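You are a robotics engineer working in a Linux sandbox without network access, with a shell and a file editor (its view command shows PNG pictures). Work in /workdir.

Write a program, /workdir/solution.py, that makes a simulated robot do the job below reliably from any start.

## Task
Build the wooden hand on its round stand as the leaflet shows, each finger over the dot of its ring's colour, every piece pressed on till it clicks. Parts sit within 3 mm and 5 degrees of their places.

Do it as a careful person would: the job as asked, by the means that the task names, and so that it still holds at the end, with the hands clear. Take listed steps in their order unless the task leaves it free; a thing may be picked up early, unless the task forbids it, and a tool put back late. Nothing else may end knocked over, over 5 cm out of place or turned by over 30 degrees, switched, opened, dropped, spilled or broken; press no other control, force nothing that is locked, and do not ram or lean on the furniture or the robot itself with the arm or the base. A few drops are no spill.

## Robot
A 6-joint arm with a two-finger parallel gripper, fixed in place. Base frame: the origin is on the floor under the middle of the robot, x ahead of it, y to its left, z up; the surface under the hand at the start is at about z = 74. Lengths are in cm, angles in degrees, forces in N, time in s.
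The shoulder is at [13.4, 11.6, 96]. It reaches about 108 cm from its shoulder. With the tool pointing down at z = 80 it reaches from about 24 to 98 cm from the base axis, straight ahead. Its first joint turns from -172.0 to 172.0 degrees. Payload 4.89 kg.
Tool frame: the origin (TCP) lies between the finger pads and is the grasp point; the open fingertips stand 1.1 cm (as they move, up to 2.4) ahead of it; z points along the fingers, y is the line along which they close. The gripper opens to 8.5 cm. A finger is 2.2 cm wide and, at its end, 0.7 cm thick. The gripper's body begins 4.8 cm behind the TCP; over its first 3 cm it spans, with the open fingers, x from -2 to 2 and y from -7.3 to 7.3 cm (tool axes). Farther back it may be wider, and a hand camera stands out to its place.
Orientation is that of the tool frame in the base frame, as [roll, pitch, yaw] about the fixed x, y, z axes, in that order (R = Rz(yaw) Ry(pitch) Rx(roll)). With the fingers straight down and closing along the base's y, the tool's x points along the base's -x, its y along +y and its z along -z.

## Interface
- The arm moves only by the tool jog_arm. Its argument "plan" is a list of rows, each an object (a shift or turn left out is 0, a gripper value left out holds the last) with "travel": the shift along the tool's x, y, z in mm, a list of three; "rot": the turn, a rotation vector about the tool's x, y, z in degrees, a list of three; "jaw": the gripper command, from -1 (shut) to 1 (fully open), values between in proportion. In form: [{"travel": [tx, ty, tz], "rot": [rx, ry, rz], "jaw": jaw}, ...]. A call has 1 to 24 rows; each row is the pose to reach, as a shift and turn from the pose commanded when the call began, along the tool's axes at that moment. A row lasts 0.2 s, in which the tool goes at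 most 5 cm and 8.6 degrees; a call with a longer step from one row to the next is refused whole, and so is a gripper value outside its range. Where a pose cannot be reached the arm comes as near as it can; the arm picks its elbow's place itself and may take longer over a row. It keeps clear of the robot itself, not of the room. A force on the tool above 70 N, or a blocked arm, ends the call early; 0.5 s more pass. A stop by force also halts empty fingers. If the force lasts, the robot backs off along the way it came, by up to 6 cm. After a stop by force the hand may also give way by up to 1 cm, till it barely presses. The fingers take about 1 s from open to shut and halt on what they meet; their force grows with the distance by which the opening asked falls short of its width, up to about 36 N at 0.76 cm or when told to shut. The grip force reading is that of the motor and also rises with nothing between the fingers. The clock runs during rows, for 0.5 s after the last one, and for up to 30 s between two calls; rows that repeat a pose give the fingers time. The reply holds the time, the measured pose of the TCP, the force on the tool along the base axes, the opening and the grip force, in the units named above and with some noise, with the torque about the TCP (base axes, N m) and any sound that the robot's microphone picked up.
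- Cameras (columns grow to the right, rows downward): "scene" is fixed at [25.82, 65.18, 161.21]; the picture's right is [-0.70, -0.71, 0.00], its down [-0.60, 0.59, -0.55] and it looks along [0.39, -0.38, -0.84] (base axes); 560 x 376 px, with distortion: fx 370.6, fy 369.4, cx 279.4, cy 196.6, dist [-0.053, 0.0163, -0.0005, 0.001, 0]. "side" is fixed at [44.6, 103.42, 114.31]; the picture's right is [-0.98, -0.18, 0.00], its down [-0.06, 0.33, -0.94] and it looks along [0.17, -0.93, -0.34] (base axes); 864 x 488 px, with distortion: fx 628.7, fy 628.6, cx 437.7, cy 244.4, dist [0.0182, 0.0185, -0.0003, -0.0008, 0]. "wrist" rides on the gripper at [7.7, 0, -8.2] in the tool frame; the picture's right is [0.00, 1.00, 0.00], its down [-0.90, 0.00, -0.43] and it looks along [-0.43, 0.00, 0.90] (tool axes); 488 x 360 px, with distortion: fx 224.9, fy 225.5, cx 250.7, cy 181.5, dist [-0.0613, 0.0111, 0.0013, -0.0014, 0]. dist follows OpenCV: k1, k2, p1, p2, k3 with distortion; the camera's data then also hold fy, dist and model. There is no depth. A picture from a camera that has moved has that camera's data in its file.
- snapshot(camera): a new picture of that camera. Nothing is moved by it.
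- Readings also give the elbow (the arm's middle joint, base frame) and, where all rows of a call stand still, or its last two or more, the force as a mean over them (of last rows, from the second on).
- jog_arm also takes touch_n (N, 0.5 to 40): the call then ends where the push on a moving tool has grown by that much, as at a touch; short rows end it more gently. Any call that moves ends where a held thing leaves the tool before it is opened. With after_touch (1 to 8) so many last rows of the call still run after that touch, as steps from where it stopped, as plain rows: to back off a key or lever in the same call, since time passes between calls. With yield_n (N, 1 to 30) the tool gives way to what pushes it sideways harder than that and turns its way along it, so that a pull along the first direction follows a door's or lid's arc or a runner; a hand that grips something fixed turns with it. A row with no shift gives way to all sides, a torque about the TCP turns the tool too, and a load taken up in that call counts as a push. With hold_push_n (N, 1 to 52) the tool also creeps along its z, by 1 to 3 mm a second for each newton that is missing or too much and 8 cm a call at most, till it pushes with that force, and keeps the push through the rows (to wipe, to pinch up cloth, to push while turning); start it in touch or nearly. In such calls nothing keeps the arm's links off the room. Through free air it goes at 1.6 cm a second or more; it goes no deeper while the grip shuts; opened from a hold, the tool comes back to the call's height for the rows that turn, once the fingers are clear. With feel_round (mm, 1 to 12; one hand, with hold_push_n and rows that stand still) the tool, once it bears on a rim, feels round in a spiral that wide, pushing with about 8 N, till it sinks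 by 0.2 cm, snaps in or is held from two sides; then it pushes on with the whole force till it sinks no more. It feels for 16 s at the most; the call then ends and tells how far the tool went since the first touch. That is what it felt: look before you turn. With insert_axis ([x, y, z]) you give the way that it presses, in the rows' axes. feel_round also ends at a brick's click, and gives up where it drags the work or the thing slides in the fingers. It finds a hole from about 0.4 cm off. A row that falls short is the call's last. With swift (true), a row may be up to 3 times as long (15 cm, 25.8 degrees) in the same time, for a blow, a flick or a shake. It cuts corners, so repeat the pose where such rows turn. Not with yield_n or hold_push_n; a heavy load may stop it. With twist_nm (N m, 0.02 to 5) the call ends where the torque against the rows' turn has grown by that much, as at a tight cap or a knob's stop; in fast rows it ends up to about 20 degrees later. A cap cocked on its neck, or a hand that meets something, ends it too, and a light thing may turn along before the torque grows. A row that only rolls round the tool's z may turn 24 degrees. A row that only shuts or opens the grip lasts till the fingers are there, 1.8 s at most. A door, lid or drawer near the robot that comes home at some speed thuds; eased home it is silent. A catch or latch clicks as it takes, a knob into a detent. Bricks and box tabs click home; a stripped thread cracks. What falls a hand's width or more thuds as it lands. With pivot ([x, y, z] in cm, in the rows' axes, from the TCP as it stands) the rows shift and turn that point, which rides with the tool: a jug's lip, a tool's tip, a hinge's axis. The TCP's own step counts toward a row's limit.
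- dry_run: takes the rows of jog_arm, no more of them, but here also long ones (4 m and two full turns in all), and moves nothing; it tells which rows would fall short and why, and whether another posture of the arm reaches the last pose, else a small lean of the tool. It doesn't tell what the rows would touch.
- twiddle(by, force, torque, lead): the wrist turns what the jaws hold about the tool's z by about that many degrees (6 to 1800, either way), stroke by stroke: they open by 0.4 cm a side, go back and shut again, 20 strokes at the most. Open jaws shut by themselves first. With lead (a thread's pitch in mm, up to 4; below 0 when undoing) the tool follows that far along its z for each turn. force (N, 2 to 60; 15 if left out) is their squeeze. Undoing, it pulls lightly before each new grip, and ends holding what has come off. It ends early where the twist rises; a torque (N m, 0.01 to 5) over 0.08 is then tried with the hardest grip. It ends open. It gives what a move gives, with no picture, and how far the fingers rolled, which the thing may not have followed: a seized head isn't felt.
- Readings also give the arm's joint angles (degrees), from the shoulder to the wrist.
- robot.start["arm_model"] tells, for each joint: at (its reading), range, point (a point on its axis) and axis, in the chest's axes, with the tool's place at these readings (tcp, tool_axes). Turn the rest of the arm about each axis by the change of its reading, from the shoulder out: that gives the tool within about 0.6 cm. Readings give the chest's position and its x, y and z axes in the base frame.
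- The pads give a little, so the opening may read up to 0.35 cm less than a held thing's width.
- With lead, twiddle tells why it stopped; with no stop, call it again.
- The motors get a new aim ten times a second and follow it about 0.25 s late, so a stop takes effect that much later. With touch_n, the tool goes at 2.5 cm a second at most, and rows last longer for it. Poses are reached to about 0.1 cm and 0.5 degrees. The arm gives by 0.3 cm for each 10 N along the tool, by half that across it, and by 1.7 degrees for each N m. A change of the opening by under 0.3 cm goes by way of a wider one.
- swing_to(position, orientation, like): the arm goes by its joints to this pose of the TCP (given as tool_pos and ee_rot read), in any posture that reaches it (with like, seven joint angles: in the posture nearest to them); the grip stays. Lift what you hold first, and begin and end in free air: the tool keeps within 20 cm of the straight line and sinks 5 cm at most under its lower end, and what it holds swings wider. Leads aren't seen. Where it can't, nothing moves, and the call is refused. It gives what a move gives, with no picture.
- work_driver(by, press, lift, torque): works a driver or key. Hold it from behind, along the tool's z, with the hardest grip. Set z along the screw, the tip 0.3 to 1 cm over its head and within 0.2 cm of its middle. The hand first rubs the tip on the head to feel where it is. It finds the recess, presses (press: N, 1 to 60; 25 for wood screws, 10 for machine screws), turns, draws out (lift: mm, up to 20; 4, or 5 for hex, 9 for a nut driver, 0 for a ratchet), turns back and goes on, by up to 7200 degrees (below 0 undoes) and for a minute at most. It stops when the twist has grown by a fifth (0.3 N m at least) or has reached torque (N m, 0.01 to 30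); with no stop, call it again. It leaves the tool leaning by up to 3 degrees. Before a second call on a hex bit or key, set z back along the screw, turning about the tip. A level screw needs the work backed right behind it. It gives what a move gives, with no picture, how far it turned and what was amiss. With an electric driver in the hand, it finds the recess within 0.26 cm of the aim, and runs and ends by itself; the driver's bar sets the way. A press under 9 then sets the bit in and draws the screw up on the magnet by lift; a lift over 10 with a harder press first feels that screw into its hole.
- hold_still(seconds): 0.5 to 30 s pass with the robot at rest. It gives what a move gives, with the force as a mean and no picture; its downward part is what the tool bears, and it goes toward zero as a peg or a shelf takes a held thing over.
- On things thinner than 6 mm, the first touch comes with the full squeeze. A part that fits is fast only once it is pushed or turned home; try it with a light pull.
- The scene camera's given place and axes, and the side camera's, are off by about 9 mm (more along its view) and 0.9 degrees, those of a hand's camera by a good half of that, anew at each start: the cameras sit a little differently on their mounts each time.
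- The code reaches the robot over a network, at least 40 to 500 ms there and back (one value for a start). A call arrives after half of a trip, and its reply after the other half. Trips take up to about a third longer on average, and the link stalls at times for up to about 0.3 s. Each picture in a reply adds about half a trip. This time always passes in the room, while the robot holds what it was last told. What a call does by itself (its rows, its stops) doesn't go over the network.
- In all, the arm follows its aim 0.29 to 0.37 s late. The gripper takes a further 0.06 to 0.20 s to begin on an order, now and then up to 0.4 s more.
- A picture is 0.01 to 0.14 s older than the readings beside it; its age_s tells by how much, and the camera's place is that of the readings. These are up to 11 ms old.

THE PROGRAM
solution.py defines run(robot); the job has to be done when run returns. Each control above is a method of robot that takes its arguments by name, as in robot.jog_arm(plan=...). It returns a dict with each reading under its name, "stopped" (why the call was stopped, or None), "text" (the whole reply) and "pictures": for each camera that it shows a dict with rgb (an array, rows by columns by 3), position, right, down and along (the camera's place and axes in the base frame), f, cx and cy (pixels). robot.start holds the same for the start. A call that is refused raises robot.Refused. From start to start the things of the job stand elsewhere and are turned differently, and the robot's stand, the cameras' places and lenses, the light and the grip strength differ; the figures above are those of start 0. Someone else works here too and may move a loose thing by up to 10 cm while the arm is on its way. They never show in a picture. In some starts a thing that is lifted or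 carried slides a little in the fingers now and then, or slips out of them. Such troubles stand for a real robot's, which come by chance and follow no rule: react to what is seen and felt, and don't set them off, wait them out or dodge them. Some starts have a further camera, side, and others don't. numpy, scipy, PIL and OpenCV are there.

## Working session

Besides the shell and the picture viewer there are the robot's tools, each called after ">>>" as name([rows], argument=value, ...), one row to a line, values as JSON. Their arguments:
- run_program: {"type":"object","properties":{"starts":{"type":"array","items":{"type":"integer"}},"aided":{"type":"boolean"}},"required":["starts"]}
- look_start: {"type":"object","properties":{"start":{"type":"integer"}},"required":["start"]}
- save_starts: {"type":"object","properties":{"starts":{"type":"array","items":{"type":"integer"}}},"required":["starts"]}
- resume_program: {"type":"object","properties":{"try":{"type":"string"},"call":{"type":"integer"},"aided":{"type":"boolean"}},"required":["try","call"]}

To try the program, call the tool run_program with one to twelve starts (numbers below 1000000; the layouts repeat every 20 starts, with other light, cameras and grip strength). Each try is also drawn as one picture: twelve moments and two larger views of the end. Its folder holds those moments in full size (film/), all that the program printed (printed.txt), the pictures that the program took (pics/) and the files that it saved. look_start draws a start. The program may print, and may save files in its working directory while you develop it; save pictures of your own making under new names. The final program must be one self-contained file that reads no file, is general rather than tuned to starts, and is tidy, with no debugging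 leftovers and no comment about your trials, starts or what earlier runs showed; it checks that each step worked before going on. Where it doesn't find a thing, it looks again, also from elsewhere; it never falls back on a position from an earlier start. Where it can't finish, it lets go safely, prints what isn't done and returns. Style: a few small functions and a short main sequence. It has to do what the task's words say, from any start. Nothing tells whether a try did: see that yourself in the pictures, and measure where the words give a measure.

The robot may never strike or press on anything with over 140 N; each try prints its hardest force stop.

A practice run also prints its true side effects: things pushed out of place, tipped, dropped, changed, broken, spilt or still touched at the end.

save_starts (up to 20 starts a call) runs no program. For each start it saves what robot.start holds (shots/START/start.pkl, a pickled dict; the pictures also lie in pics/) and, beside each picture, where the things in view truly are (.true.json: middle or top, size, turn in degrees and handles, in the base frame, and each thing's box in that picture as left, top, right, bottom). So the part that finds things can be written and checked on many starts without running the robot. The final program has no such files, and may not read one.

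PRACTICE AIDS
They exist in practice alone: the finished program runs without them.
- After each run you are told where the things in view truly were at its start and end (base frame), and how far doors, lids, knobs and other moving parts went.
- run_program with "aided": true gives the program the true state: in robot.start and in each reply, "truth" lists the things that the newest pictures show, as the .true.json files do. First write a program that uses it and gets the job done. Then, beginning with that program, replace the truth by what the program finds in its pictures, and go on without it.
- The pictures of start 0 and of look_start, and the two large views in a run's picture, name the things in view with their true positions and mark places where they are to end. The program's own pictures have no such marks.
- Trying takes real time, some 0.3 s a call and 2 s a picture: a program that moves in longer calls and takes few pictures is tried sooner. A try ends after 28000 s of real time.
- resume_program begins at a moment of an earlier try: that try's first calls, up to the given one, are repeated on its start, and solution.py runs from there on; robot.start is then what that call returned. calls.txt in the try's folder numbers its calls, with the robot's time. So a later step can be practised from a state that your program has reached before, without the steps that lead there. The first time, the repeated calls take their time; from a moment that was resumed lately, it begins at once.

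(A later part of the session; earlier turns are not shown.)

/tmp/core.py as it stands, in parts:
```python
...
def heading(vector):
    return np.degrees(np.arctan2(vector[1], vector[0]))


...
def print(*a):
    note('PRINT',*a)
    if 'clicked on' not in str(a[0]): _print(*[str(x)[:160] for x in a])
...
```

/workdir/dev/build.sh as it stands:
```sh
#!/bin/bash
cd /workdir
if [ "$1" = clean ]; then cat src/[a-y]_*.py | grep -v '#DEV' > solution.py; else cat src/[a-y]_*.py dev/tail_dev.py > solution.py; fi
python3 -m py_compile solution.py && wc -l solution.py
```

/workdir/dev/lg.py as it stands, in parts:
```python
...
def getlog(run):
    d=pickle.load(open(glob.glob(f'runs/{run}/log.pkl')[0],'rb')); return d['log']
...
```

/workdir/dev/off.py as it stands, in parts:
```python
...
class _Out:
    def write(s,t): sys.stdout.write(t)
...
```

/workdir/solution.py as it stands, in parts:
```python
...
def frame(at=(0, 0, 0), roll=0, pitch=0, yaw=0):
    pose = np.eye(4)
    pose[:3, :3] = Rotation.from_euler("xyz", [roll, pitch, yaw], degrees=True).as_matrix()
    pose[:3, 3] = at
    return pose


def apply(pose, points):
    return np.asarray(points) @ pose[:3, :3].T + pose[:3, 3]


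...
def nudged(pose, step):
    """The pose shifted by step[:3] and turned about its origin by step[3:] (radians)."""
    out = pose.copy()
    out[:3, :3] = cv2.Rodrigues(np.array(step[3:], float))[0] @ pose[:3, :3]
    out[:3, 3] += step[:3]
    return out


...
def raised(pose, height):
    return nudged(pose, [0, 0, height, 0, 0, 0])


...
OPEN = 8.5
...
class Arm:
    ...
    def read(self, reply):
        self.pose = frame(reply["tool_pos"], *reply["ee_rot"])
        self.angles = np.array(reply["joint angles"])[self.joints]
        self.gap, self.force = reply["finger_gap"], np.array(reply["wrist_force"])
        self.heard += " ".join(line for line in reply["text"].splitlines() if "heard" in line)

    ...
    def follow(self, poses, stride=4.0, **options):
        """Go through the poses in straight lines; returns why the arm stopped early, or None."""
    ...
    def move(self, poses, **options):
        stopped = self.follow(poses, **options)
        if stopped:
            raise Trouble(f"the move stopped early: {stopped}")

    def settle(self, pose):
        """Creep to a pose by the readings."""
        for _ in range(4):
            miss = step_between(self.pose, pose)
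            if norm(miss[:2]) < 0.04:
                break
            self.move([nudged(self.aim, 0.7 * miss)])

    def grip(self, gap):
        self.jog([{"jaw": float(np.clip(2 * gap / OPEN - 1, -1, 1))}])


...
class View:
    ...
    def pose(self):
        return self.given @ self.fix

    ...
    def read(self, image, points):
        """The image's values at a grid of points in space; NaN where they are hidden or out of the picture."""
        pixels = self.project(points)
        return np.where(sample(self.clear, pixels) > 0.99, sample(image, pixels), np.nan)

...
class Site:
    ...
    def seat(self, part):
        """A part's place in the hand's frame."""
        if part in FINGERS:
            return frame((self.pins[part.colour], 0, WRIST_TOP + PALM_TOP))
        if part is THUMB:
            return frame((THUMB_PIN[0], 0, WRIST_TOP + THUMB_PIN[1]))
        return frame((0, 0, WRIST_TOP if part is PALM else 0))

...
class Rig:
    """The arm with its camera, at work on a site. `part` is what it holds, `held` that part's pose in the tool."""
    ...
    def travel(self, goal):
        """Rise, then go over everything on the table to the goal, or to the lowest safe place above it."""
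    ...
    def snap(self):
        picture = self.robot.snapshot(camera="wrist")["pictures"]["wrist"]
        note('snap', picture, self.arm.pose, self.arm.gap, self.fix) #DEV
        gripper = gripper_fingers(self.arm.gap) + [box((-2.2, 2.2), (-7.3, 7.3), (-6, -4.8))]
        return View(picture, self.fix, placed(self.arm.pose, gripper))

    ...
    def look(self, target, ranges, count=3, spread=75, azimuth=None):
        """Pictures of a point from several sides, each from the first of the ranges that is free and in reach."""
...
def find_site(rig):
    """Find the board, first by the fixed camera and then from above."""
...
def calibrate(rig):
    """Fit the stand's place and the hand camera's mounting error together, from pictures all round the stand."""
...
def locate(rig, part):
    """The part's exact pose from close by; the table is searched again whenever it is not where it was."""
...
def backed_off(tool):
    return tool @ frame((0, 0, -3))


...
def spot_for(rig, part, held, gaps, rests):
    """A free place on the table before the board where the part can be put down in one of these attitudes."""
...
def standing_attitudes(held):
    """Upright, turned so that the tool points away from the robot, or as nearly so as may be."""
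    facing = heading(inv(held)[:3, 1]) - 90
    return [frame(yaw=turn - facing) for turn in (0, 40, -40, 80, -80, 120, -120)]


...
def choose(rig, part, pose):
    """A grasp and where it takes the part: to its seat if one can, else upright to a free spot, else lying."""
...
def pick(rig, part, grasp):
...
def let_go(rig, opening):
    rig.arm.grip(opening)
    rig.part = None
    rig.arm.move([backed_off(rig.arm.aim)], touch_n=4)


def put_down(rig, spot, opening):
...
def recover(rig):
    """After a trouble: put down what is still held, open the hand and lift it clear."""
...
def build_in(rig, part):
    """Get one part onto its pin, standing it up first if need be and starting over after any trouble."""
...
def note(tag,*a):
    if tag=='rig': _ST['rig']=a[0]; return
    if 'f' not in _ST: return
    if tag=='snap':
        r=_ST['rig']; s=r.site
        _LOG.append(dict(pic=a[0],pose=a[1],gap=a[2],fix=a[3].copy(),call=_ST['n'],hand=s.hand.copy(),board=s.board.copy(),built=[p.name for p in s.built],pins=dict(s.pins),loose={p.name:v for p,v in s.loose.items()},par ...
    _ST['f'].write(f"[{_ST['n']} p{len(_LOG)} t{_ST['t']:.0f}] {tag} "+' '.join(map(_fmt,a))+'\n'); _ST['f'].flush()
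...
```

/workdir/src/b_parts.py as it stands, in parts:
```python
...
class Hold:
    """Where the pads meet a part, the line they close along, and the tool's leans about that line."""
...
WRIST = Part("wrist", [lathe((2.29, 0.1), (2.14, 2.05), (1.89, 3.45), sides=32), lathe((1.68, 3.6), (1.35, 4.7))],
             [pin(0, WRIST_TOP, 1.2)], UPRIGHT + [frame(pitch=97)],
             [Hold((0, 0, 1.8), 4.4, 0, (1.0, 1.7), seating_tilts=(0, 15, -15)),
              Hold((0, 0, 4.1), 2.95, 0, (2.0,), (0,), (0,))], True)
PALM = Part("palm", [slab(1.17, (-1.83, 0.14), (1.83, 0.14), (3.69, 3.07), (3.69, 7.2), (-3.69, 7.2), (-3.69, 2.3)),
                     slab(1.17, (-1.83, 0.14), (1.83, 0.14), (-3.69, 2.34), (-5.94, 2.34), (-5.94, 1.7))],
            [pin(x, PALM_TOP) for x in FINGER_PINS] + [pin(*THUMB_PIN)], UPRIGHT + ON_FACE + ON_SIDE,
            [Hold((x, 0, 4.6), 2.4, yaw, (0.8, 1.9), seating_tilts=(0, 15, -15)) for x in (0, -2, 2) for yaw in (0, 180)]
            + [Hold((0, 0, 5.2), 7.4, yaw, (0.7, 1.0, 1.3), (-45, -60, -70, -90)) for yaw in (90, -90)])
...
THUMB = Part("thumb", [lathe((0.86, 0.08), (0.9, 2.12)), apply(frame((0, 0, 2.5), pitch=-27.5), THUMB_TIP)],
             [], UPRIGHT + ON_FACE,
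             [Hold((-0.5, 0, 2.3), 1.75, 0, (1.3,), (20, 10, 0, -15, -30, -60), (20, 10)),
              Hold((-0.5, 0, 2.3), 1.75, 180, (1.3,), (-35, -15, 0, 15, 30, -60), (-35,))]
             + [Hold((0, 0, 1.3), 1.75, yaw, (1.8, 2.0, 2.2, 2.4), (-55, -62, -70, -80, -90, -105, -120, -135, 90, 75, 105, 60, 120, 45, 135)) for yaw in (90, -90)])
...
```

View /workdir/v/a.png

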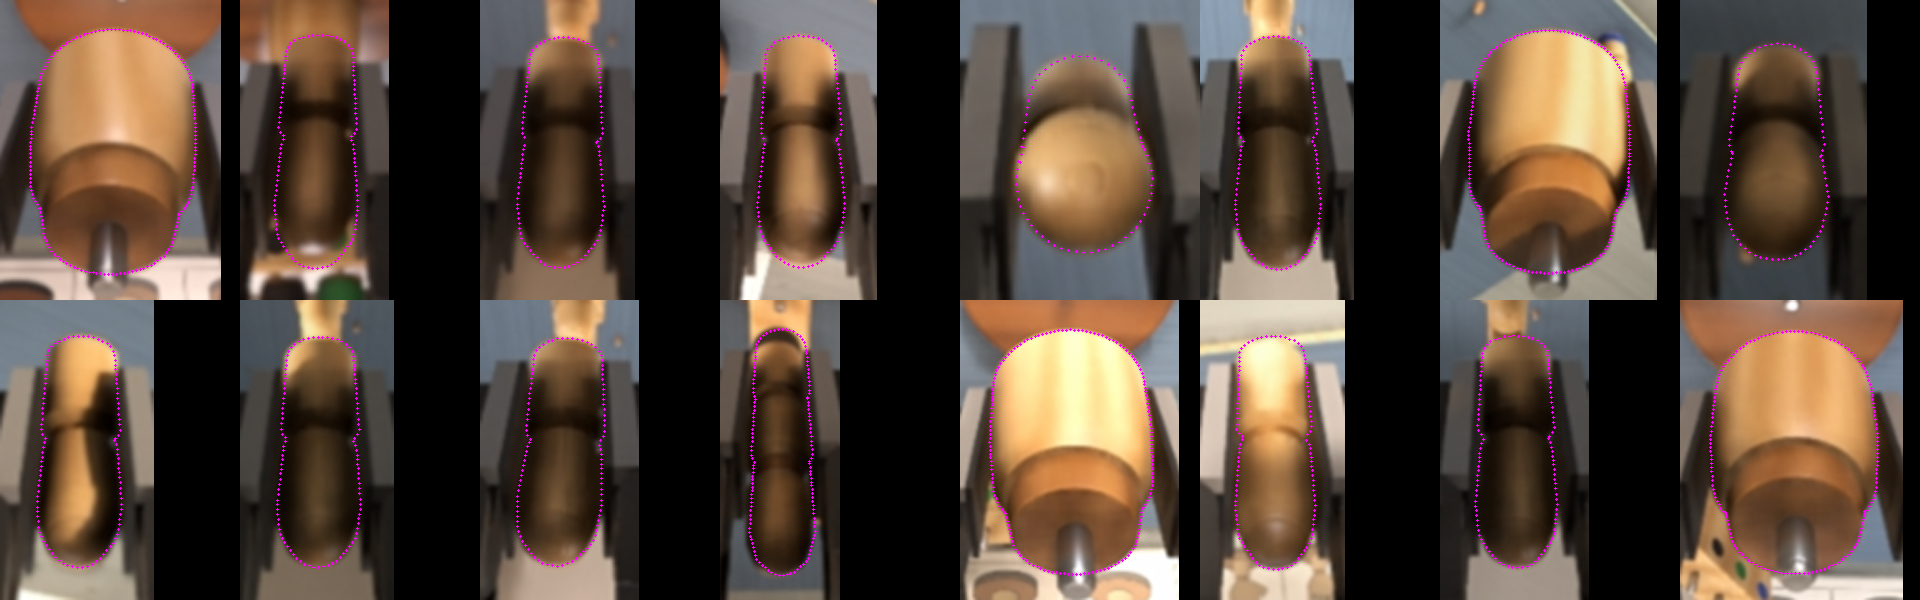

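```bash
cd /workdir; cat > dev/t_th2.py <<'EOF'
from lg import *
for run in sorted(glob.glob(f'runs/{sys.argv[1]}')):
    L=getlog(run[5:]); out=run[9:]+':'
    for k,e in enumerate(L):
        nxt=L[k+1]['part'] if k+1<len(L) else None
        t=e['truth'].get('wooden thumb')
        if t and t['tilt']<20 and (e['part']=='thumb' or nxt=='thumb'):
            out+=(' | ' if e['part'] is None else ' ')+'%.1f'%((t['yaw']-heading(e['pose'][:3,1])+180)%180-90)+(f"(t{t['tilt']})" if t['tilt']>1 else '')
            if e['part'] and not nxt and 'thumb' in L[k+1]['built']: out+=' final %.1f'%(L[k+1]['truth']['wooden thumb']['yaw']-L[k+1]['truth']['wooden palm']['yaw'])
    print(out)
EOF
python3 dev/t_th2.py '01[235]_*'; cat /tmp/drop1.txt | tail -n +6
```

```text
start2: | 3.6 -0.4 -0.1(t2) final -1.0
start3: | -1.4 -1.4 -1.8 final -2.0
start0: | -0.0 0.3 0.5 final 0.0
start1: | -4.1 -4.1 -5.0 | -1.2 -1.2 -1.0 final -1.0
start10: | -3.8 -4.8 -3.7 | -3.5 -3.5 -3.1 final -4.0
start13: | 3.6 -1.4(t8) -1.4 final -1.0
start14: | -0.2 -0.2(t2) -0.5(t2) final -1.0
start15: | 1.0 1.9 5.4 final 6.0
start19: | 2.2 2.2 2.5 final 11.0
start27: | -1.3 -1.3 -1.6 final -1.0
start33:
start37: | -2.5 -4.0 -3.9 | 1.6 5.6 82.6(t2) | 3.6 3.6 3.5 final 4.0
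start4: -88.5 | 3.3 4.3 3.9 final 4.0
start5: | 7.5 7.5(t2) 7.8 | 1.0 1.0 1.6 final 1.0
start2: | -0.6 -0.6 0.4 final 0.0
start3: | 1.2 0.2 0.7 final 0.0
13 wrist X rel hand [ 9. 26.  0.] r 93.0 board x 4.0 axis -172 near 0.4 t 2
2 wrist X rel hand [23.  4. -1.] r 92.0 board x 18.0 axis -42 near 11.7 t 2
```

```bash
cd /workdir; python3 - <<'EOF'
def sub(f,a,b):
    s=open(f).read(); assert s.count(a)==1,(f,a,s.count(a)); open(f,'w').write(s.replace(a,b))
sub('src/b_parts.py','''[Hold((-0.5, 0, 2.3), 1.75, 0, (1.3,), (20, 10, 0, -15, -30, -60), (20, 10)),
              Hold((-0.5, 0, 2.3), 1.75, 180, (1.3,), (-35, -15, 0, 15, 30, -60), (-35,))]''','''[Hold((-0.55, 0, 3.55), 1.65, 0, (1.25,), (20, 10, 30, 0, -15, -30, -60), (20, 10, 30)),
              Hold((-0.55, 0, 3.55), 1.65, 180, (1.25,), (-35, -15, 0, 15, 30, -60), (-35,))]''')
EOF
cat > /tmp/x1.py <<'EOF'
def rel(rig):
    rig.snap(); t=_ST['truth'].get('wooden thumb'); a=rig.arm
    d=apply(inv(a.pose),t['centre'])
    return '%.0f/t%d/%.1f,%.1f,%.1f g%.2f'%((t['yaw']-heading(a.pose[:3,1])+180)%180-90,t['tilt'],*d,a.gap)
def _run(robot):
    rig=Rig(robot); note('rig',rig); find_site(rig); calibrate(rig); arm=rig.arm
    tip=THUMB.holds; base=[Hold((-0.5,0,2.3),1.75,h.yaw,(1.3,),h.tilts,h.seating_tilts) for h in tip[:2]]+tip[2:]
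    rig.site.pins=dict(red=-2.85,black=-.95,green=.95,blue=2.85)
    for k in range(6):
        THUMB.holds=base if k%3==2 else tip
        try:
            g,target,final=choose(rig,THUMB,locate(rig,THUMB))
            if g.hold.yaw in (0,180): g.tool=nudged(g.tool,[0,0,0,0,0,np.radians(3*(-1)**k)])
            pick(rig,THUMB,g); out=[rel(rig)]
            spot=spot_for(rig,THUMB,rig.held,(3.7,1.7),standing_attitudes(rig.held))
            if final:
                rig.travel(raised(rig.site.hand@target@inv(rig.held),12)); out.append(rel(rig))
                arm.move([raised(arm.aim,-6)],touch_n=3); out.append(rel(rig))
            rig.travel(spot@inv(rig.held)); out.append(rel(rig))
            _print('base' if k%3==2 else 'tip ',g.tilt,' | '.join(out))
            put_down(rig,spot,g.opening); rig.travel(arm.aim); arm.grip(OPEN)
        except Trouble as t: _print(str(t)[:80]); recover(rig)
    THUMB.holds=tip
    for p in (WRIST,PALM,THUMB): build_in(rig,p)
EOF
dev/build.sh; cat /tmp/x1.py >> solution.py; cat /tmp/drop1.txt | tail -n +8
```

```text
1095 solution.py
6 green X rel hand [-5. -6. -1.] r 60.0 board x -10.0 axis 171 near 0.4 t 8
8 palm X rel hand [  3. -13.  -1.] r 65.0 board x -2.0 axis -159 near 0.9 t 1
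```

>>> run_program(starts=[19,37,15,13], aided=true)

```text
start 19: the program ran to its end; ended at 573 s after 199 calls; force stops 0; side effects: hand thumb is still touched; picture: runs/016_start19/film.png
truly, at the start (base frame, cm): wooden wrist middle [37.5, 30.0, 76.9], turned 78.0 degrees; wooden palm middle [66.8, 27.0, 78.9], turned 34.0 degrees; black-ringed finger middle [51.5, 46.5, 78.5], turned -90.0 degrees; green-ringed finger middle [51.5, 17.5, 78.2], turned -90.0 degrees; red-ringed finger middle [58.0, 10.5, 78.1], turned -90.0 degrees; blue-ringed finger middle [66.9, 53.1, 77.4], turned -9.0 degrees; wooden thumb middle [45.0, 37.5, 77.4], turned 26.0 degrees; round hand stand middle [55.0, 31.5, 76.3], turned -90.0 degrees; wooden hand drawing board middle [60.0, 31.5, 74.9], turned -90.0 degrees; wooden hand leaflet middle [86.5, 30.5, 87.3], turned -90.0 degrees
truly, at the end (base frame, cm): wooden wrist middle [37.5, 30.0, 76.9], turned 78.0 degrees; wooden palm middle [66.8, 27.0, 78.9], turned 34.0 degrees; black-ringed finger middle [51.5, 46.5, 78.5], turned -90.0 degrees; green-ringed finger middle [51.5, 17.5, 78.2], turned -90.0 degrees; red-ringed finger middle [58.0, 10.5, 78.1], turned -90.0 degrees; blue-ringed finger middle [66.9, 53.1, 77.4], turned -8.0 degrees; wooden thumb middle [52.0, 40.7, 86.5], turned 52.0 degrees; round hand stand middle [55.0, 31.5, 76.3], turned -90.0 degrees; wooden hand drawing board middle [60.0, 31.5, 74.9], turned -90.0 degrees; wooden hand leaflet middle [86.5, 30.5, 87.3], turned -90.0 degrees
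tip  20 -2/t2/0.4,0.0,2.3 g1.66 | -2/t2/0.3,0.1,2.2 g1.66 | -2/t2/0.3,0.0,2.3 g1.66 | -2/t2/0.4,0.0,2.3 g1.66
tip  20 3/t1/0.1,-0.0,2.1 g1.70 | 3/t1/0.1,-0.0,2.1 g1.70 | 3/t1/0.1,0.0,2.1 g1.70 | 3/t1/0.1,-0.0,2.1 g1.70
base 20 -4/t0/-0.3,0.0,1.0 g1.78 | -4/t1/-0.2,0.0,1.0 g1.78 | -4/t1/-0.2,0.0,1.1 g1.78 | -4/t0/-0.2,0.1,1.0 g1.78
the move stopped early: stopped in row 18: the held thing left the tool; the com
the move stopped early: stopped in row 6: the held thing left the tool; the comm
CRASH ))
         ~~~~^^^^^^^^^^^^^
  File "solution.py", line 1114, in _run
    rig.travel(spot@inv(rig.held)); out.append(rel(rig))
               ~~~~^~~~~~~~~~~~~~
ValueError: matmul: Input operand 0 does not have enough dimensions (has 0, gufunc core with signature (n?,k),(k,m?)->(n?,m?) requires 1)

built 0 cpu 147

start 37: the program ran to its end; ended at 788 s after 338 calls; force stops 0; side effects: none; picture: runs/016_start37/film.png
truly, at the start (base frame, cm): wooden wrist middle [67.1, 52.1, 77.7], turned -132.0 degrees; wooden palm middle [39.5, 26.9, 78.1], turned -79.0 degrees; black-ringed finger middle [51.5, 51.5, 78.5], turned -90.0 degrees; green-ringed finger middle [51.5, 22.5, 78.2], turned -90.0 degrees; red-ringed finger middle [58.0, 15.5, 78.1], turned -90.0 degrees; blue-ringed finger middle [45.8, 52.6, 77.4], turned -50.0 degrees; wooden thumb middle [59.7, 47.0, 77.4], turned 41.0 degrees
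truly, at the end (base frame, cm): wooden wrist middle [55.0, 36.5, 79.6], turned -165.0 degrees; wooden palm middle [55.0, 37.6, 85.4], turned -90.0 degrees; black-ringed finger middle [51.5, 51.5, 78.5], turned -90.0 degrees; green-ringed finger middle [51.5, 22.5, 78.2], turned -90.0 degrees; red-ringed finger middle [58.0, 15.5, 78.1], turned -90.0 degrees; blue-ringed finger middle [45.8, 52.6, 77.4], turned -50.0 degrees; wooden thumb middle [55.0, 42.1, 86.4], turned -90.0 degrees; round hand stand middle [55.0, 36.5, 76.3], turned -90.0 degrees; wooden hand drawing board middle [60.0, 36.5, 74.9], turned -90.0 degrees; wooden hand leaflet middle [87.0, 44.1, 87.3], turned -91.0 degrees
tip  20 -6/t5/0.1,0.1,2.6 g1.63 | -7/t5/0.2,0.0,2.6 g1.63 | -7/t5/0.1,0.0,2.6 g1.63 | -7/t5/0.1,0.0,2.6 g1.63
the move stopped early: stopped in row 17: the held thing left the tool; the com
base 20 5/t7/-0.2,0.0,1.0 g1.81 | 6/t2/-0.1,-0.0,1.0 g1.81 | 6/t2/-0.1,0.0,1.0 g1.81 | 6/t2/-0.1,-0.0,1.0 g1.81
tip  20 5/t1/0.3,-0.0,2.2 g1.70 | 5/t1/0.3,0.0,2.2 g1.70 | 5/t1/0.3,-0.0,2.2 g1.70 | 4/t1/0.3,-0.0,2.1 g1.70
tip  20 -2/t1/0.3,0.0,2.2 g1.68 | -2/t1/0.3,-0.0,2.2 g1.68 | -2/t1/0.3,-0.0,2.2 g1.68 | -1/t1/0.3,0.1,2.2 g1.68
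the move stopped early: stopped in row 23: the held thing left the tool; the com
built 3 cpu 109

start 15: the program ran to its end; ended at 894 s after 314 calls; force stops 0; side effects: none; picture: runs/016_start15/film.png
truly, at the start (base frame, cm): wooden wrist middle [54.8, 52.1, 76.9], turned 178.0 degrees; wooden palm middle [80.5, 34.6, 78.9], turned -86.0 degrees; black-ringed finger middle [66.5, 51.5, 78.5], turned -90.0 degrees; green-ringed finger middle [66.5, 22.5, 78.2], turned -90.0 degrees; red-ringed finger middle [73.0, 15.5, 78.1], turned -90.0 degrees; blue-ringed finger middle [58.5, 35.1, 76.6], turned 41.0 degrees; wooden thumb middle [45.2, 50.7, 76.6], turned -9.0 degrees
truly, at the end (base frame, cm): wooden wrist middle [70.0, 36.5, 79.6], turned 78.0 degrees; wooden palm middle [70.0, 37.7, 85.4], turned -90.0 degrees; black-ringed finger middle [66.5, 51.5, 78.5], turned -90.0 degrees; green-ringed finger middle [66.5, 22.5, 78.2], turned -90.0 degrees; red-ringed finger middle [73.0, 15.5, 78.1], turned -90.0 degrees; blue-ringed finger middle [58.5, 35.1, 76.6], turned 41.0 degrees; wooden thumb middle [70.0, 42.1, 86.4], turned -89.0 degrees; round hand stand middle [70.0, 36.5, 76.3], turned -90.0 degrees; wooden hand drawing board middle [75.0, 36.5, 74.9], turned -90.0 degrees; wooden hand leaflet middle [102.6, 32.6, 87.3], turned -90.0 degrees
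tip  10 -2/t1/0.1,0.0,2.2 g1.68 | -1/t1/0.1,-0.0,2.1 g1.68 | -1/t1/0.2,0.0,2.1 g1.68 | -2/t0/0.1,-0.0,2.2 g1.68
the move stopped early: stopped in row 8: the held thing left the tool; the comm
the move stopped early: stopped in row 13: the held thing left the tool; the com
tip  -62 -90/t90/1.5,0.5,1.9 g1.75 | -83/t1/1.5,0.5,1.9 g1.75
tip  -35 -0/t1/-0.6,0.0,2.1 g1.70 | 0/t1/-0.6,-0.0,2.1 g1.70 | -0/t1/-0.6,0.0,2.1 g1.70 | -1/t1/-0.6,0.0,2.1 g1.70
base -35 6/t0/0.1,0.0,0.9 g1.81 | 6/t1/0.0,-0.0,0.9 g1.81 | 6/t1/0.1,0.0,0.8 g1.81 | 6/t1/0.0,0.0,0.9 g1.81
built 3 cpu 119

start 13: the program ran to its end; ended at 373 s after 139 calls; force stops 0; side effects: hand thumb is still touched; picture: runs/016_start13/film.png
truly, at the start (base frame, cm): wooden wrist middle [74.7, 57.0, 77.7], turned -99.0 degrees; wooden palm middle [49.4, 22.6, 78.1], turned 32.0 degrees; black-ringed finger middle [61.5, 51.5, 78.5], turned -90.0 degrees; green-ringed finger middle [61.5, 22.5, 78.2], turned -90.0 degrees; red-ringed finger middle [68.0, 15.5, 78.1], turned -90.0 degrees; blue-ringed finger middle [50.2, 44.0, 76.6], turned -105.0 degrees; wooden thumb middle [74.1, 65.8, 77.4], turned 31.0 degrees; round hand stand middle [65.0, 36.5, 76.3], turned -90.0 degrees; wooden hand drawing board middle [70.0, 36.5, 74.9], turned -90.0 degrees
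truly, at the end (base frame, cm): wooden wrist middle [74.7, 57.0, 77.7], turned -99.0 degrees; wooden palm middle [49.4, 22.6, 78.1], turned 32.0 degrees; black-ringed finger middle [61.5, 51.5, 78.5], turned -90.0 degrees; green-ringed finger middle [61.5, 22.5, 78.2], turned -90.0 degrees; red-ringed finger middle [68.0, 15.5, 78.1], turned -90.0 degrees; blue-ringed finger middle [50.2, 44.0, 76.6], turned -105.0 degrees; wooden thumb middle [47.5, 61.6, 86.5], turned -160.0 degrees; round hand stand middle [65.0, 36.5, 76.3], turned -90.0 degrees; wooden hand drawing board middle [70.0, 36.5, 74.9], turned -90.0 degrees
the move stopped early: stopped in row 20: the held thing left the tool; the com
the move stopped early: stopped in row 6: the held thing left the tool; the comm
base -55 31/t113/1.2,-0.1,1.4 g1.74 | -14/t23/1.3,-0.0,1.4 g1.74
CRASH ))
         ~~~~^^^^^^^^^^^^^
  File "solution.py", line 1114, in _run
    rig.travel(spot@inv(rig.held)); out.append(rel(rig))
               ~~~~^~~~~~~~~~~~~~
ValueError: matmul: Input operand 0 does not have enough dimensions (has 0, gufunc core with signature (n?,k),(k,m?)->(n?,m?) requires 1)

built 0 cpu 87
```

```bash
cd /workdir; cat > /tmp/d.py <<'EOF'
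import sys; sys.path.insert(0,'/workdir/dev')
from lg import *
for run in sorted(glob.glob('runs/01[236]_*')):
    L=getlog(run[5:]); seen=[]
    for k,e in enumerate(L):
        t=e['truth'].get('wooden hand leaflet')
        if t:
            v=(np.round(np.array(t['centre'][:2])-L[-1]['board'][:2,3]).tolist(),t['yaw'])
            if not seen or seen[-1][1]!=v: seen.append((k+1,v))
    print(run[5:],seen)
print(t)
EOF
python3 /tmp/d.py; grep -E "seen thumb|gripped|chose thumb" runs/016_start15/notes.txt | sed -n '11,20p' | cut -c1-120; python3 dev/t_th2.py '016_*'; cat /tmp/drop1.txt | tail -n +10
cat > /tmp/x1.py <<'EOF'
def tr(n):
    t=_ST['truth'].get(n); return None if t is None else (t['centre'],t['yaw'],t['tilt'])
def show(rig):
    s=rig.site; seat=s.seat(THUMB)
    vs=rig.look(apply(s.hand@seat,THUMB.middle),[(21,30),(25,25),(28,15)],1,45,heading(s.hand[:3,0]))
    _print('thumb',tr('wooden thumb'),'palm',tr('wooden palm'),'stand',tr('round hand stand'))
def _run(robot):
    rig=Rig(robot); note('rig',rig); find_site(rig); calibrate(rig)
    for p in (WRIST,PALM,THUMB): build_in(rig,p)
    site,arm=rig.site,rig.arm
    show(rig)
    pose=site.hand@site.seat(THUMB)
    tool=pose@frame((-0.5,0,2.3),0,160,0)@frame((0,0,-1.3))
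    arm.grip(3.8); rig.travel(backed_off(tool)); arm.move([backed_off(tool),tool],touch_n=4); arm.settle(tool); arm.grip(0)
    g=arm.aim; arm.heard=''; out=[]
    for k in range(1,9):
        arm.follow([raised(g,.15*k)],stride=0.05); r=rig.robot.hold_still(seconds=0.5)
        out.append('%.2f:%.1f'%(arm.pose[2,3]-g[2,3],r['wrist_force'][2]))
        if 'pop' in arm.heard: break
    rig.snap(); _print(' '.join(out),arm.heard); _print('thumb',tr('wooden thumb'),'palm',tr('wooden palm'),'stand',tr('round hand stand'))
    arm.follow([nudged(g,[0,0,0,0,0,0])],stride=0.1,touch_n=8); _print(arm.heard)
    let_go(rig,3.8); rig.travel(arm.aim); arm.grip(OPEN); show(rig)
EOF
dev/build.sh; cat /tmp/x1.py >> solution.py
```

```text
012_start2 [(3, ([27.0, 0.0], -89.0))]
012_start3 [(3, ([27.0, 0.0], -90.0))]
013_start0 [(3, ([27.0, -0.0], -90.0))]
013_start1 [(3, ([27.0, 2.0], -91.0))]
013_start10 [(3, ([27.0, -4.0], -91.0))]
013_start13 [(3, ([27.0, 0.0], -91.0))]
013_start14 [(1, ([28.0, 1.0], -91.0))]
013_start15 [(3, ([28.0, -4.0], -90.0))]
013_start19 [(1, ([26.0, -1.0], -90.0))]
013_start27 [(1, ([27.0, 1.0], -89.0))]
013_start33 [(3, ([27.0, 0.0], -91.0))]
013_start37 [(3, ([27.0, 8.0], -91.0))]
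013_start4 [(3, ([28.0, -2.0], -92.0))]
013_start5 [(3, ([28.0, -1.0], -91.0))]
016_start13 [(3, ([27.0, 0.0], -91.0))]
016_start15 [(3, ([28.0, -4.0], -90.0))]
016_start19 [(1, ([26.0, -1.0], -90.0))]
016_start37 [(3, ([27.0, 8.0], -91.0))]
{'name': 'wooden hand leaflet', 'centre': [87.0, 44.1, 87.3], 'size': [42.0, 19.3, 26.5], 'yaw': -91.0, 'tilt': 0, 'foot_top_z': [74.0, 100.5]}
[106 p42 t341] gripped 1.81 [-0.1,-0.2,0.2] [-0.17,0.01,-0.01,-0.1,-0.1,-0.1]
[128 p51 t399] seen thumb 0.67 [36.12,42.63,74.97,90.0,-0.0,149.1]
[135 p54 t430] seen thumb 0.72 [36.02,42.69,74.94,90.0,-0.0,149.3]
[135 p54 t430] chose thumb upright (0, 0, 1.3) 90 -62 0.25 [37.21,44.7,76.88,-180.0,28.0,59.3]
[140 p55 t454] gripped 1.75 [0.2,0.2,0.0] [0.03,0.02,0.33,-0.2,0.1,0.2]
[164 p62 t513] seen thumb 0.73 [48.56,36.28,74.08,0.0,-0.0,-165.9]
[164 p62 t513] chose thumb seat (-0.55, 0, 3.55) 180 -35 1.00 [49.78,36.58,78.65,-180.0,-35.0,-165.9]
[169 p63 t532] gripped 1.70 [0.5,-1.2,-0.8] [0.13,-0.19,0.08,-0.1,0.1,0.1]
[194 p72 t591] seen thumb 0.74 [48.56,36.4,74.02,0.0,-0.0,-145.8]
[194 p72 t591] chose thumb seat (-0.5, 0, 2.3) 180 -35 1.00 [49.59,37.1,77.39,-180.0,-35.0,-145.8]
start13: | -3.2 -2.2 -2.2 -2.0 -2.0
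start15: | -2.6 -1.6 -1.6 -1.3 -1.3 -1.9 -1.8 | 0.6 -0.4 -0.4 -82.6 -82.6 | -2.2 -0.2 -0.2 0.1 -0.3 -0.7 -0.7 | 5.8 5.8 5.8 5.9 5.9 6.4 6.4 | 1.5 1.5 1.1 final 1.0
start19: | -3.5 -2.5(t2) -2.5(t2) -2.1(t2) -2.1(t2) -2.1(t2) -3.1(t2) | 4.1 3.1 3.1 2.9 2.9 3.2 2.9 | -2.4 -3.5 -3.5 -4.0 -4.0 -4.0 -4.0 | 3.1 3.1 3.1
start37: | -3.0 -6.5(t5) -6.5(t5) -7.3(t5) -7.3(t5) -7.4(t5) -7.3(t5) | 3.0 2.9 2.9 | -6.7 5.3(t7) 5.3(t7) 5.6(t2) 5.6(t2) 5.7(t2) 5.8(t2) | 4.6 4.7 4.7 4.5 4.5 3.9 3.9 | -1.9 -1.9 -1.9 -1.5 -1.5 -1.3 -1.3 | 3.1 3.2 3.2 3.6 3.6 -83.0 | 1.1 0.6 0.9 final 0.0
19 black X rel hand [ 7.  0. -1.] r 64.0 board x 2.0 axis -107 near 0.5 t 29
7 blue- X rel hand [-2.  7. -1.] r 58.0 board x -7.0 axis -111 near 0.6 t 10
1 green X rel hand [-3. -7. -1.] r 66.0 board x -8.0 axis 148 near 1.4 t 11
[(('finger', 'LUS'), 23), (('finger', 'US'), 90), (('finger', 'X'), 6), (('palm', 'LUS'), 13), (('palm', 'US'), 25), (('palm', 'X'), 2), (('thumb', 'LUS'), 9), (('thumb', 'US'), 6), (('thumb', 'X'), 1), (('wrist', 'LUS'), 7), (('wrist', 'US'), 13), (('wrist', 'X'), 3)] 2174
1095 solution.py
```

>>> run_program(starts=[2,3,6], aided=true)

```text
start 2: the program ran to its end; ended at 342 s after 148 calls; force stops 0; side effects: none; picture: runs/017_start2/film.png
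truly, at the start (base frame, cm): wooden wrist middle [79.4, 35.6, 77.7], turned -73.0 degrees; wooden palm middle [51.0, 25.5, 78.1], turned 68.0 degrees; black-ringed finger middle [61.5, 51.5, 78.5], turned -90.0 degrees; green-ringed finger middle [61.5, 22.5, 78.2], turned -90.0 degrees; red-ringed finger middle [68.0, 15.5, 78.1], turned -90.0 degrees; blue-ringed finger middle [70.7, 47.8, 77.4], turned -126.0 degrees; wooden thumb middle [73.6, 35.0, 77.4], turned 176.0 degrees; round hand stand middle [65.0, 36.5, 76.3], turned -90.0 degrees; wooden hand drawing board middle [70.0, 36.5, 74.9], turned -90.0 degrees
truly, at the end (base frame, cm): wooden wrist middle [65.0, 36.5, 79.6], turned -104.0 degrees; wooden palm middle [65.1, 37.7, 85.4], turned -91.0 degrees; black-ringed finger middle [61.5, 51.5, 78.5], turned -90.0 degrees; green-ringed finger middle [61.5, 22.5, 78.2], turned -90.0 degrees; red-ringed finger middle [68.0, 15.5, 78.1], turned -90.0 degrees; blue-ringed finger middle [70.7, 47.8, 77.4], turned -126.0 degrees; wooden thumb middle [65.1, 42.1, 86.4], turned -89.0 degrees; round hand stand middle [65.0, 36.5, 76.3], turned -90.0 degrees; wooden hand drawing board middle [70.0, 36.5, 74.9], turned -90.0 degrees; wooden hand leaflet middle [97.3, 37.0, 87.3], turned -89.0 degrees
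thumb ([65.1, 42.1, 86.4], -89.0, 0) palm ([65.0, 37.7, 85.4], -91.0, 0) stand ([65.0, 36.5, 76.3], -90.0, 0)
0.06:0.0 0.06:-1.0 0.49:-1.0 heard: pop
thumb ([65.2, 42.1, 86.8], -89.0, 0) palm ([65.1, 37.7, 85.4], -91.0, 0) stand ([65.0, 36.5, 76.3], -90.0, 0)
heard: popheard: snap
thumb ([65.1, 42.1, 86.4], -89.0, 0) palm ([65.1, 37.7, 85.4], -91.0, 0) stand ([65.0, 36.5, 76.3], -90.0, 0)
built 3 cpu 45

start 3: the program ran to its end; ended at 353 s after 153 calls; force stops 0; side effects: none; picture: runs/017_start3/film.png
truly, at the start (base frame, cm): wooden wrist middle [60.0, 24.9, 76.9], turned -24.0 degrees; wooden palm middle [60.6, -3.6, 78.1], turned 0.0 degrees; black-ringed finger middle [71.5, 26.5, 78.5], turned -90.0 degrees; green-ringed finger middle [71.5, -2.5, 78.2], turned -90.0 degrees; red-ringed finger middle [78.0, -9.5, 78.1], turned -90.0 degrees; blue-ringed finger middle [68.7, 41.9, 77.4], turned -103.0 degrees; wooden thumb middle [59.0, 12.7, 76.6], turned 29.0 degrees
truly, at the end (base frame, cm): wooden wrist middle [75.0, 11.5, 79.6], turned -121.0 degrees; wooden palm middle [75.0, 12.7, 85.4], turned -90.0 degrees; black-ringed finger middle [71.5, 26.5, 78.5], turned -90.0 degrees; green-ringed finger middle [71.5, -2.5, 78.2], turned -90.0 degrees; red-ringed finger middle [78.0, -9.5, 78.1], turned -90.0 degrees; blue-ringed finger middle [68.7, 41.9, 77.4], turned -103.0 degrees; wooden thumb middle [75.0, 17.1, 86.5], turned -89.0 degrees; round hand stand middle [75.0, 11.5, 76.3], turned -90.0 degrees; wooden hand drawing board middle [80.0, 11.5, 74.9], turned -90.0 degrees; wooden hand leaflet middle [107.3, 12.0, 87.3], turned -90.0 degrees
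thumb ([75.0, 17.1, 86.4], -89.0, 0) palm ([75.0, 12.7, 85.4], -90.0, 0) stand ([75.0, 11.5, 76.3], -90.0, 0)
0.00:-6.3 0.25:0.5 heard: pop
thumb ([75.0, 17.1, 86.7], -89.0, 0) palm ([75.0, 12.7, 85.4], -90.0, 0) stand ([75.0, 11.5, 76.3], -90.0, 0)
heard: pop
thumb ([75.0, 17.1, 86.5], -89.0, 0) palm ([75.0, 12.7, 85.4], -90.0, 0) stand ([75.0, 11.5, 76.3], -90.0, 0)
built 3 cpu 46

start 6: the program ran to its end; ended at 391 s after 170 calls; force stops 0; side effects: none; picture: runs/017_start6/film.png
truly, at the start (base frame, cm): wooden wrist middle [47.5, 33.1, 76.9], turned -159.0 degrees; wooden palm middle [80.1, 32.1, 78.9], turned -38.0 degrees; black-ringed finger middle [61.5, 46.5, 78.5], turned -90.0 degrees; green-ringed finger middle [61.5, 17.5, 78.2], turned -90.0 degrees; red-ringed finger middle [68.0, 10.5, 78.1], turned -90.0 degrees; blue-ringed finger middle [42.8, 45.5, 76.6], turned 102.0 degrees; wooden thumb middle [61.6, 42.6, 77.4], turned -145.0 degrees
truly, at the end (base frame, cm): wooden wrist middle [64.9, 31.5, 79.6], turned 166.0 degrees; wooden palm middle [64.9, 32.7, 85.4], turned -90.0 degrees; black-ringed finger middle [61.5, 46.5, 78.5], turned -90.0 degrees; green-ringed finger middle [61.5, 17.5, 78.2], turned -90.0 degrees; red-ringed finger middle [68.0, 10.5, 78.1], turned -90.0 degrees; blue-ringed finger middle [42.8, 45.5, 76.6], turned 102.0 degrees; wooden thumb middle [64.9, 37.1, 86.5], turned -90.0 degrees; round hand stand middle [64.9, 31.5, 76.3], turned -90.0 degrees; wooden hand drawing board middle [70.0, 31.5, 74.9], turned -90.0 degrees; wooden hand leaflet middle [97.6, 30.2, 87.3], turned -89.0 degrees
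thumb ([64.9, 37.1, 86.4], -90.0, 0) palm ([64.9, 32.7, 85.4], -90.0, 0) stand ([64.9, 31.5, 76.3], -90.0, 0)
-0.00:-3.6 0.28:0.2 heard: pop
thumb ([64.9, 37.1, 86.7], -90.0, 0) palm ([64.9, 32.7, 85.4], -90.0, 0) stand ([64.9, 31.5, 76.3], -90.0, 0)
heard: pop
thumb ([64.9, 37.1, 86.5], -90.0, 0) palm ([64.9, 32.7, 85.4], -90.0, 0) stand ([64.9, 31.5, 76.3], -90.0, 0)
built 3 cpu 51
```

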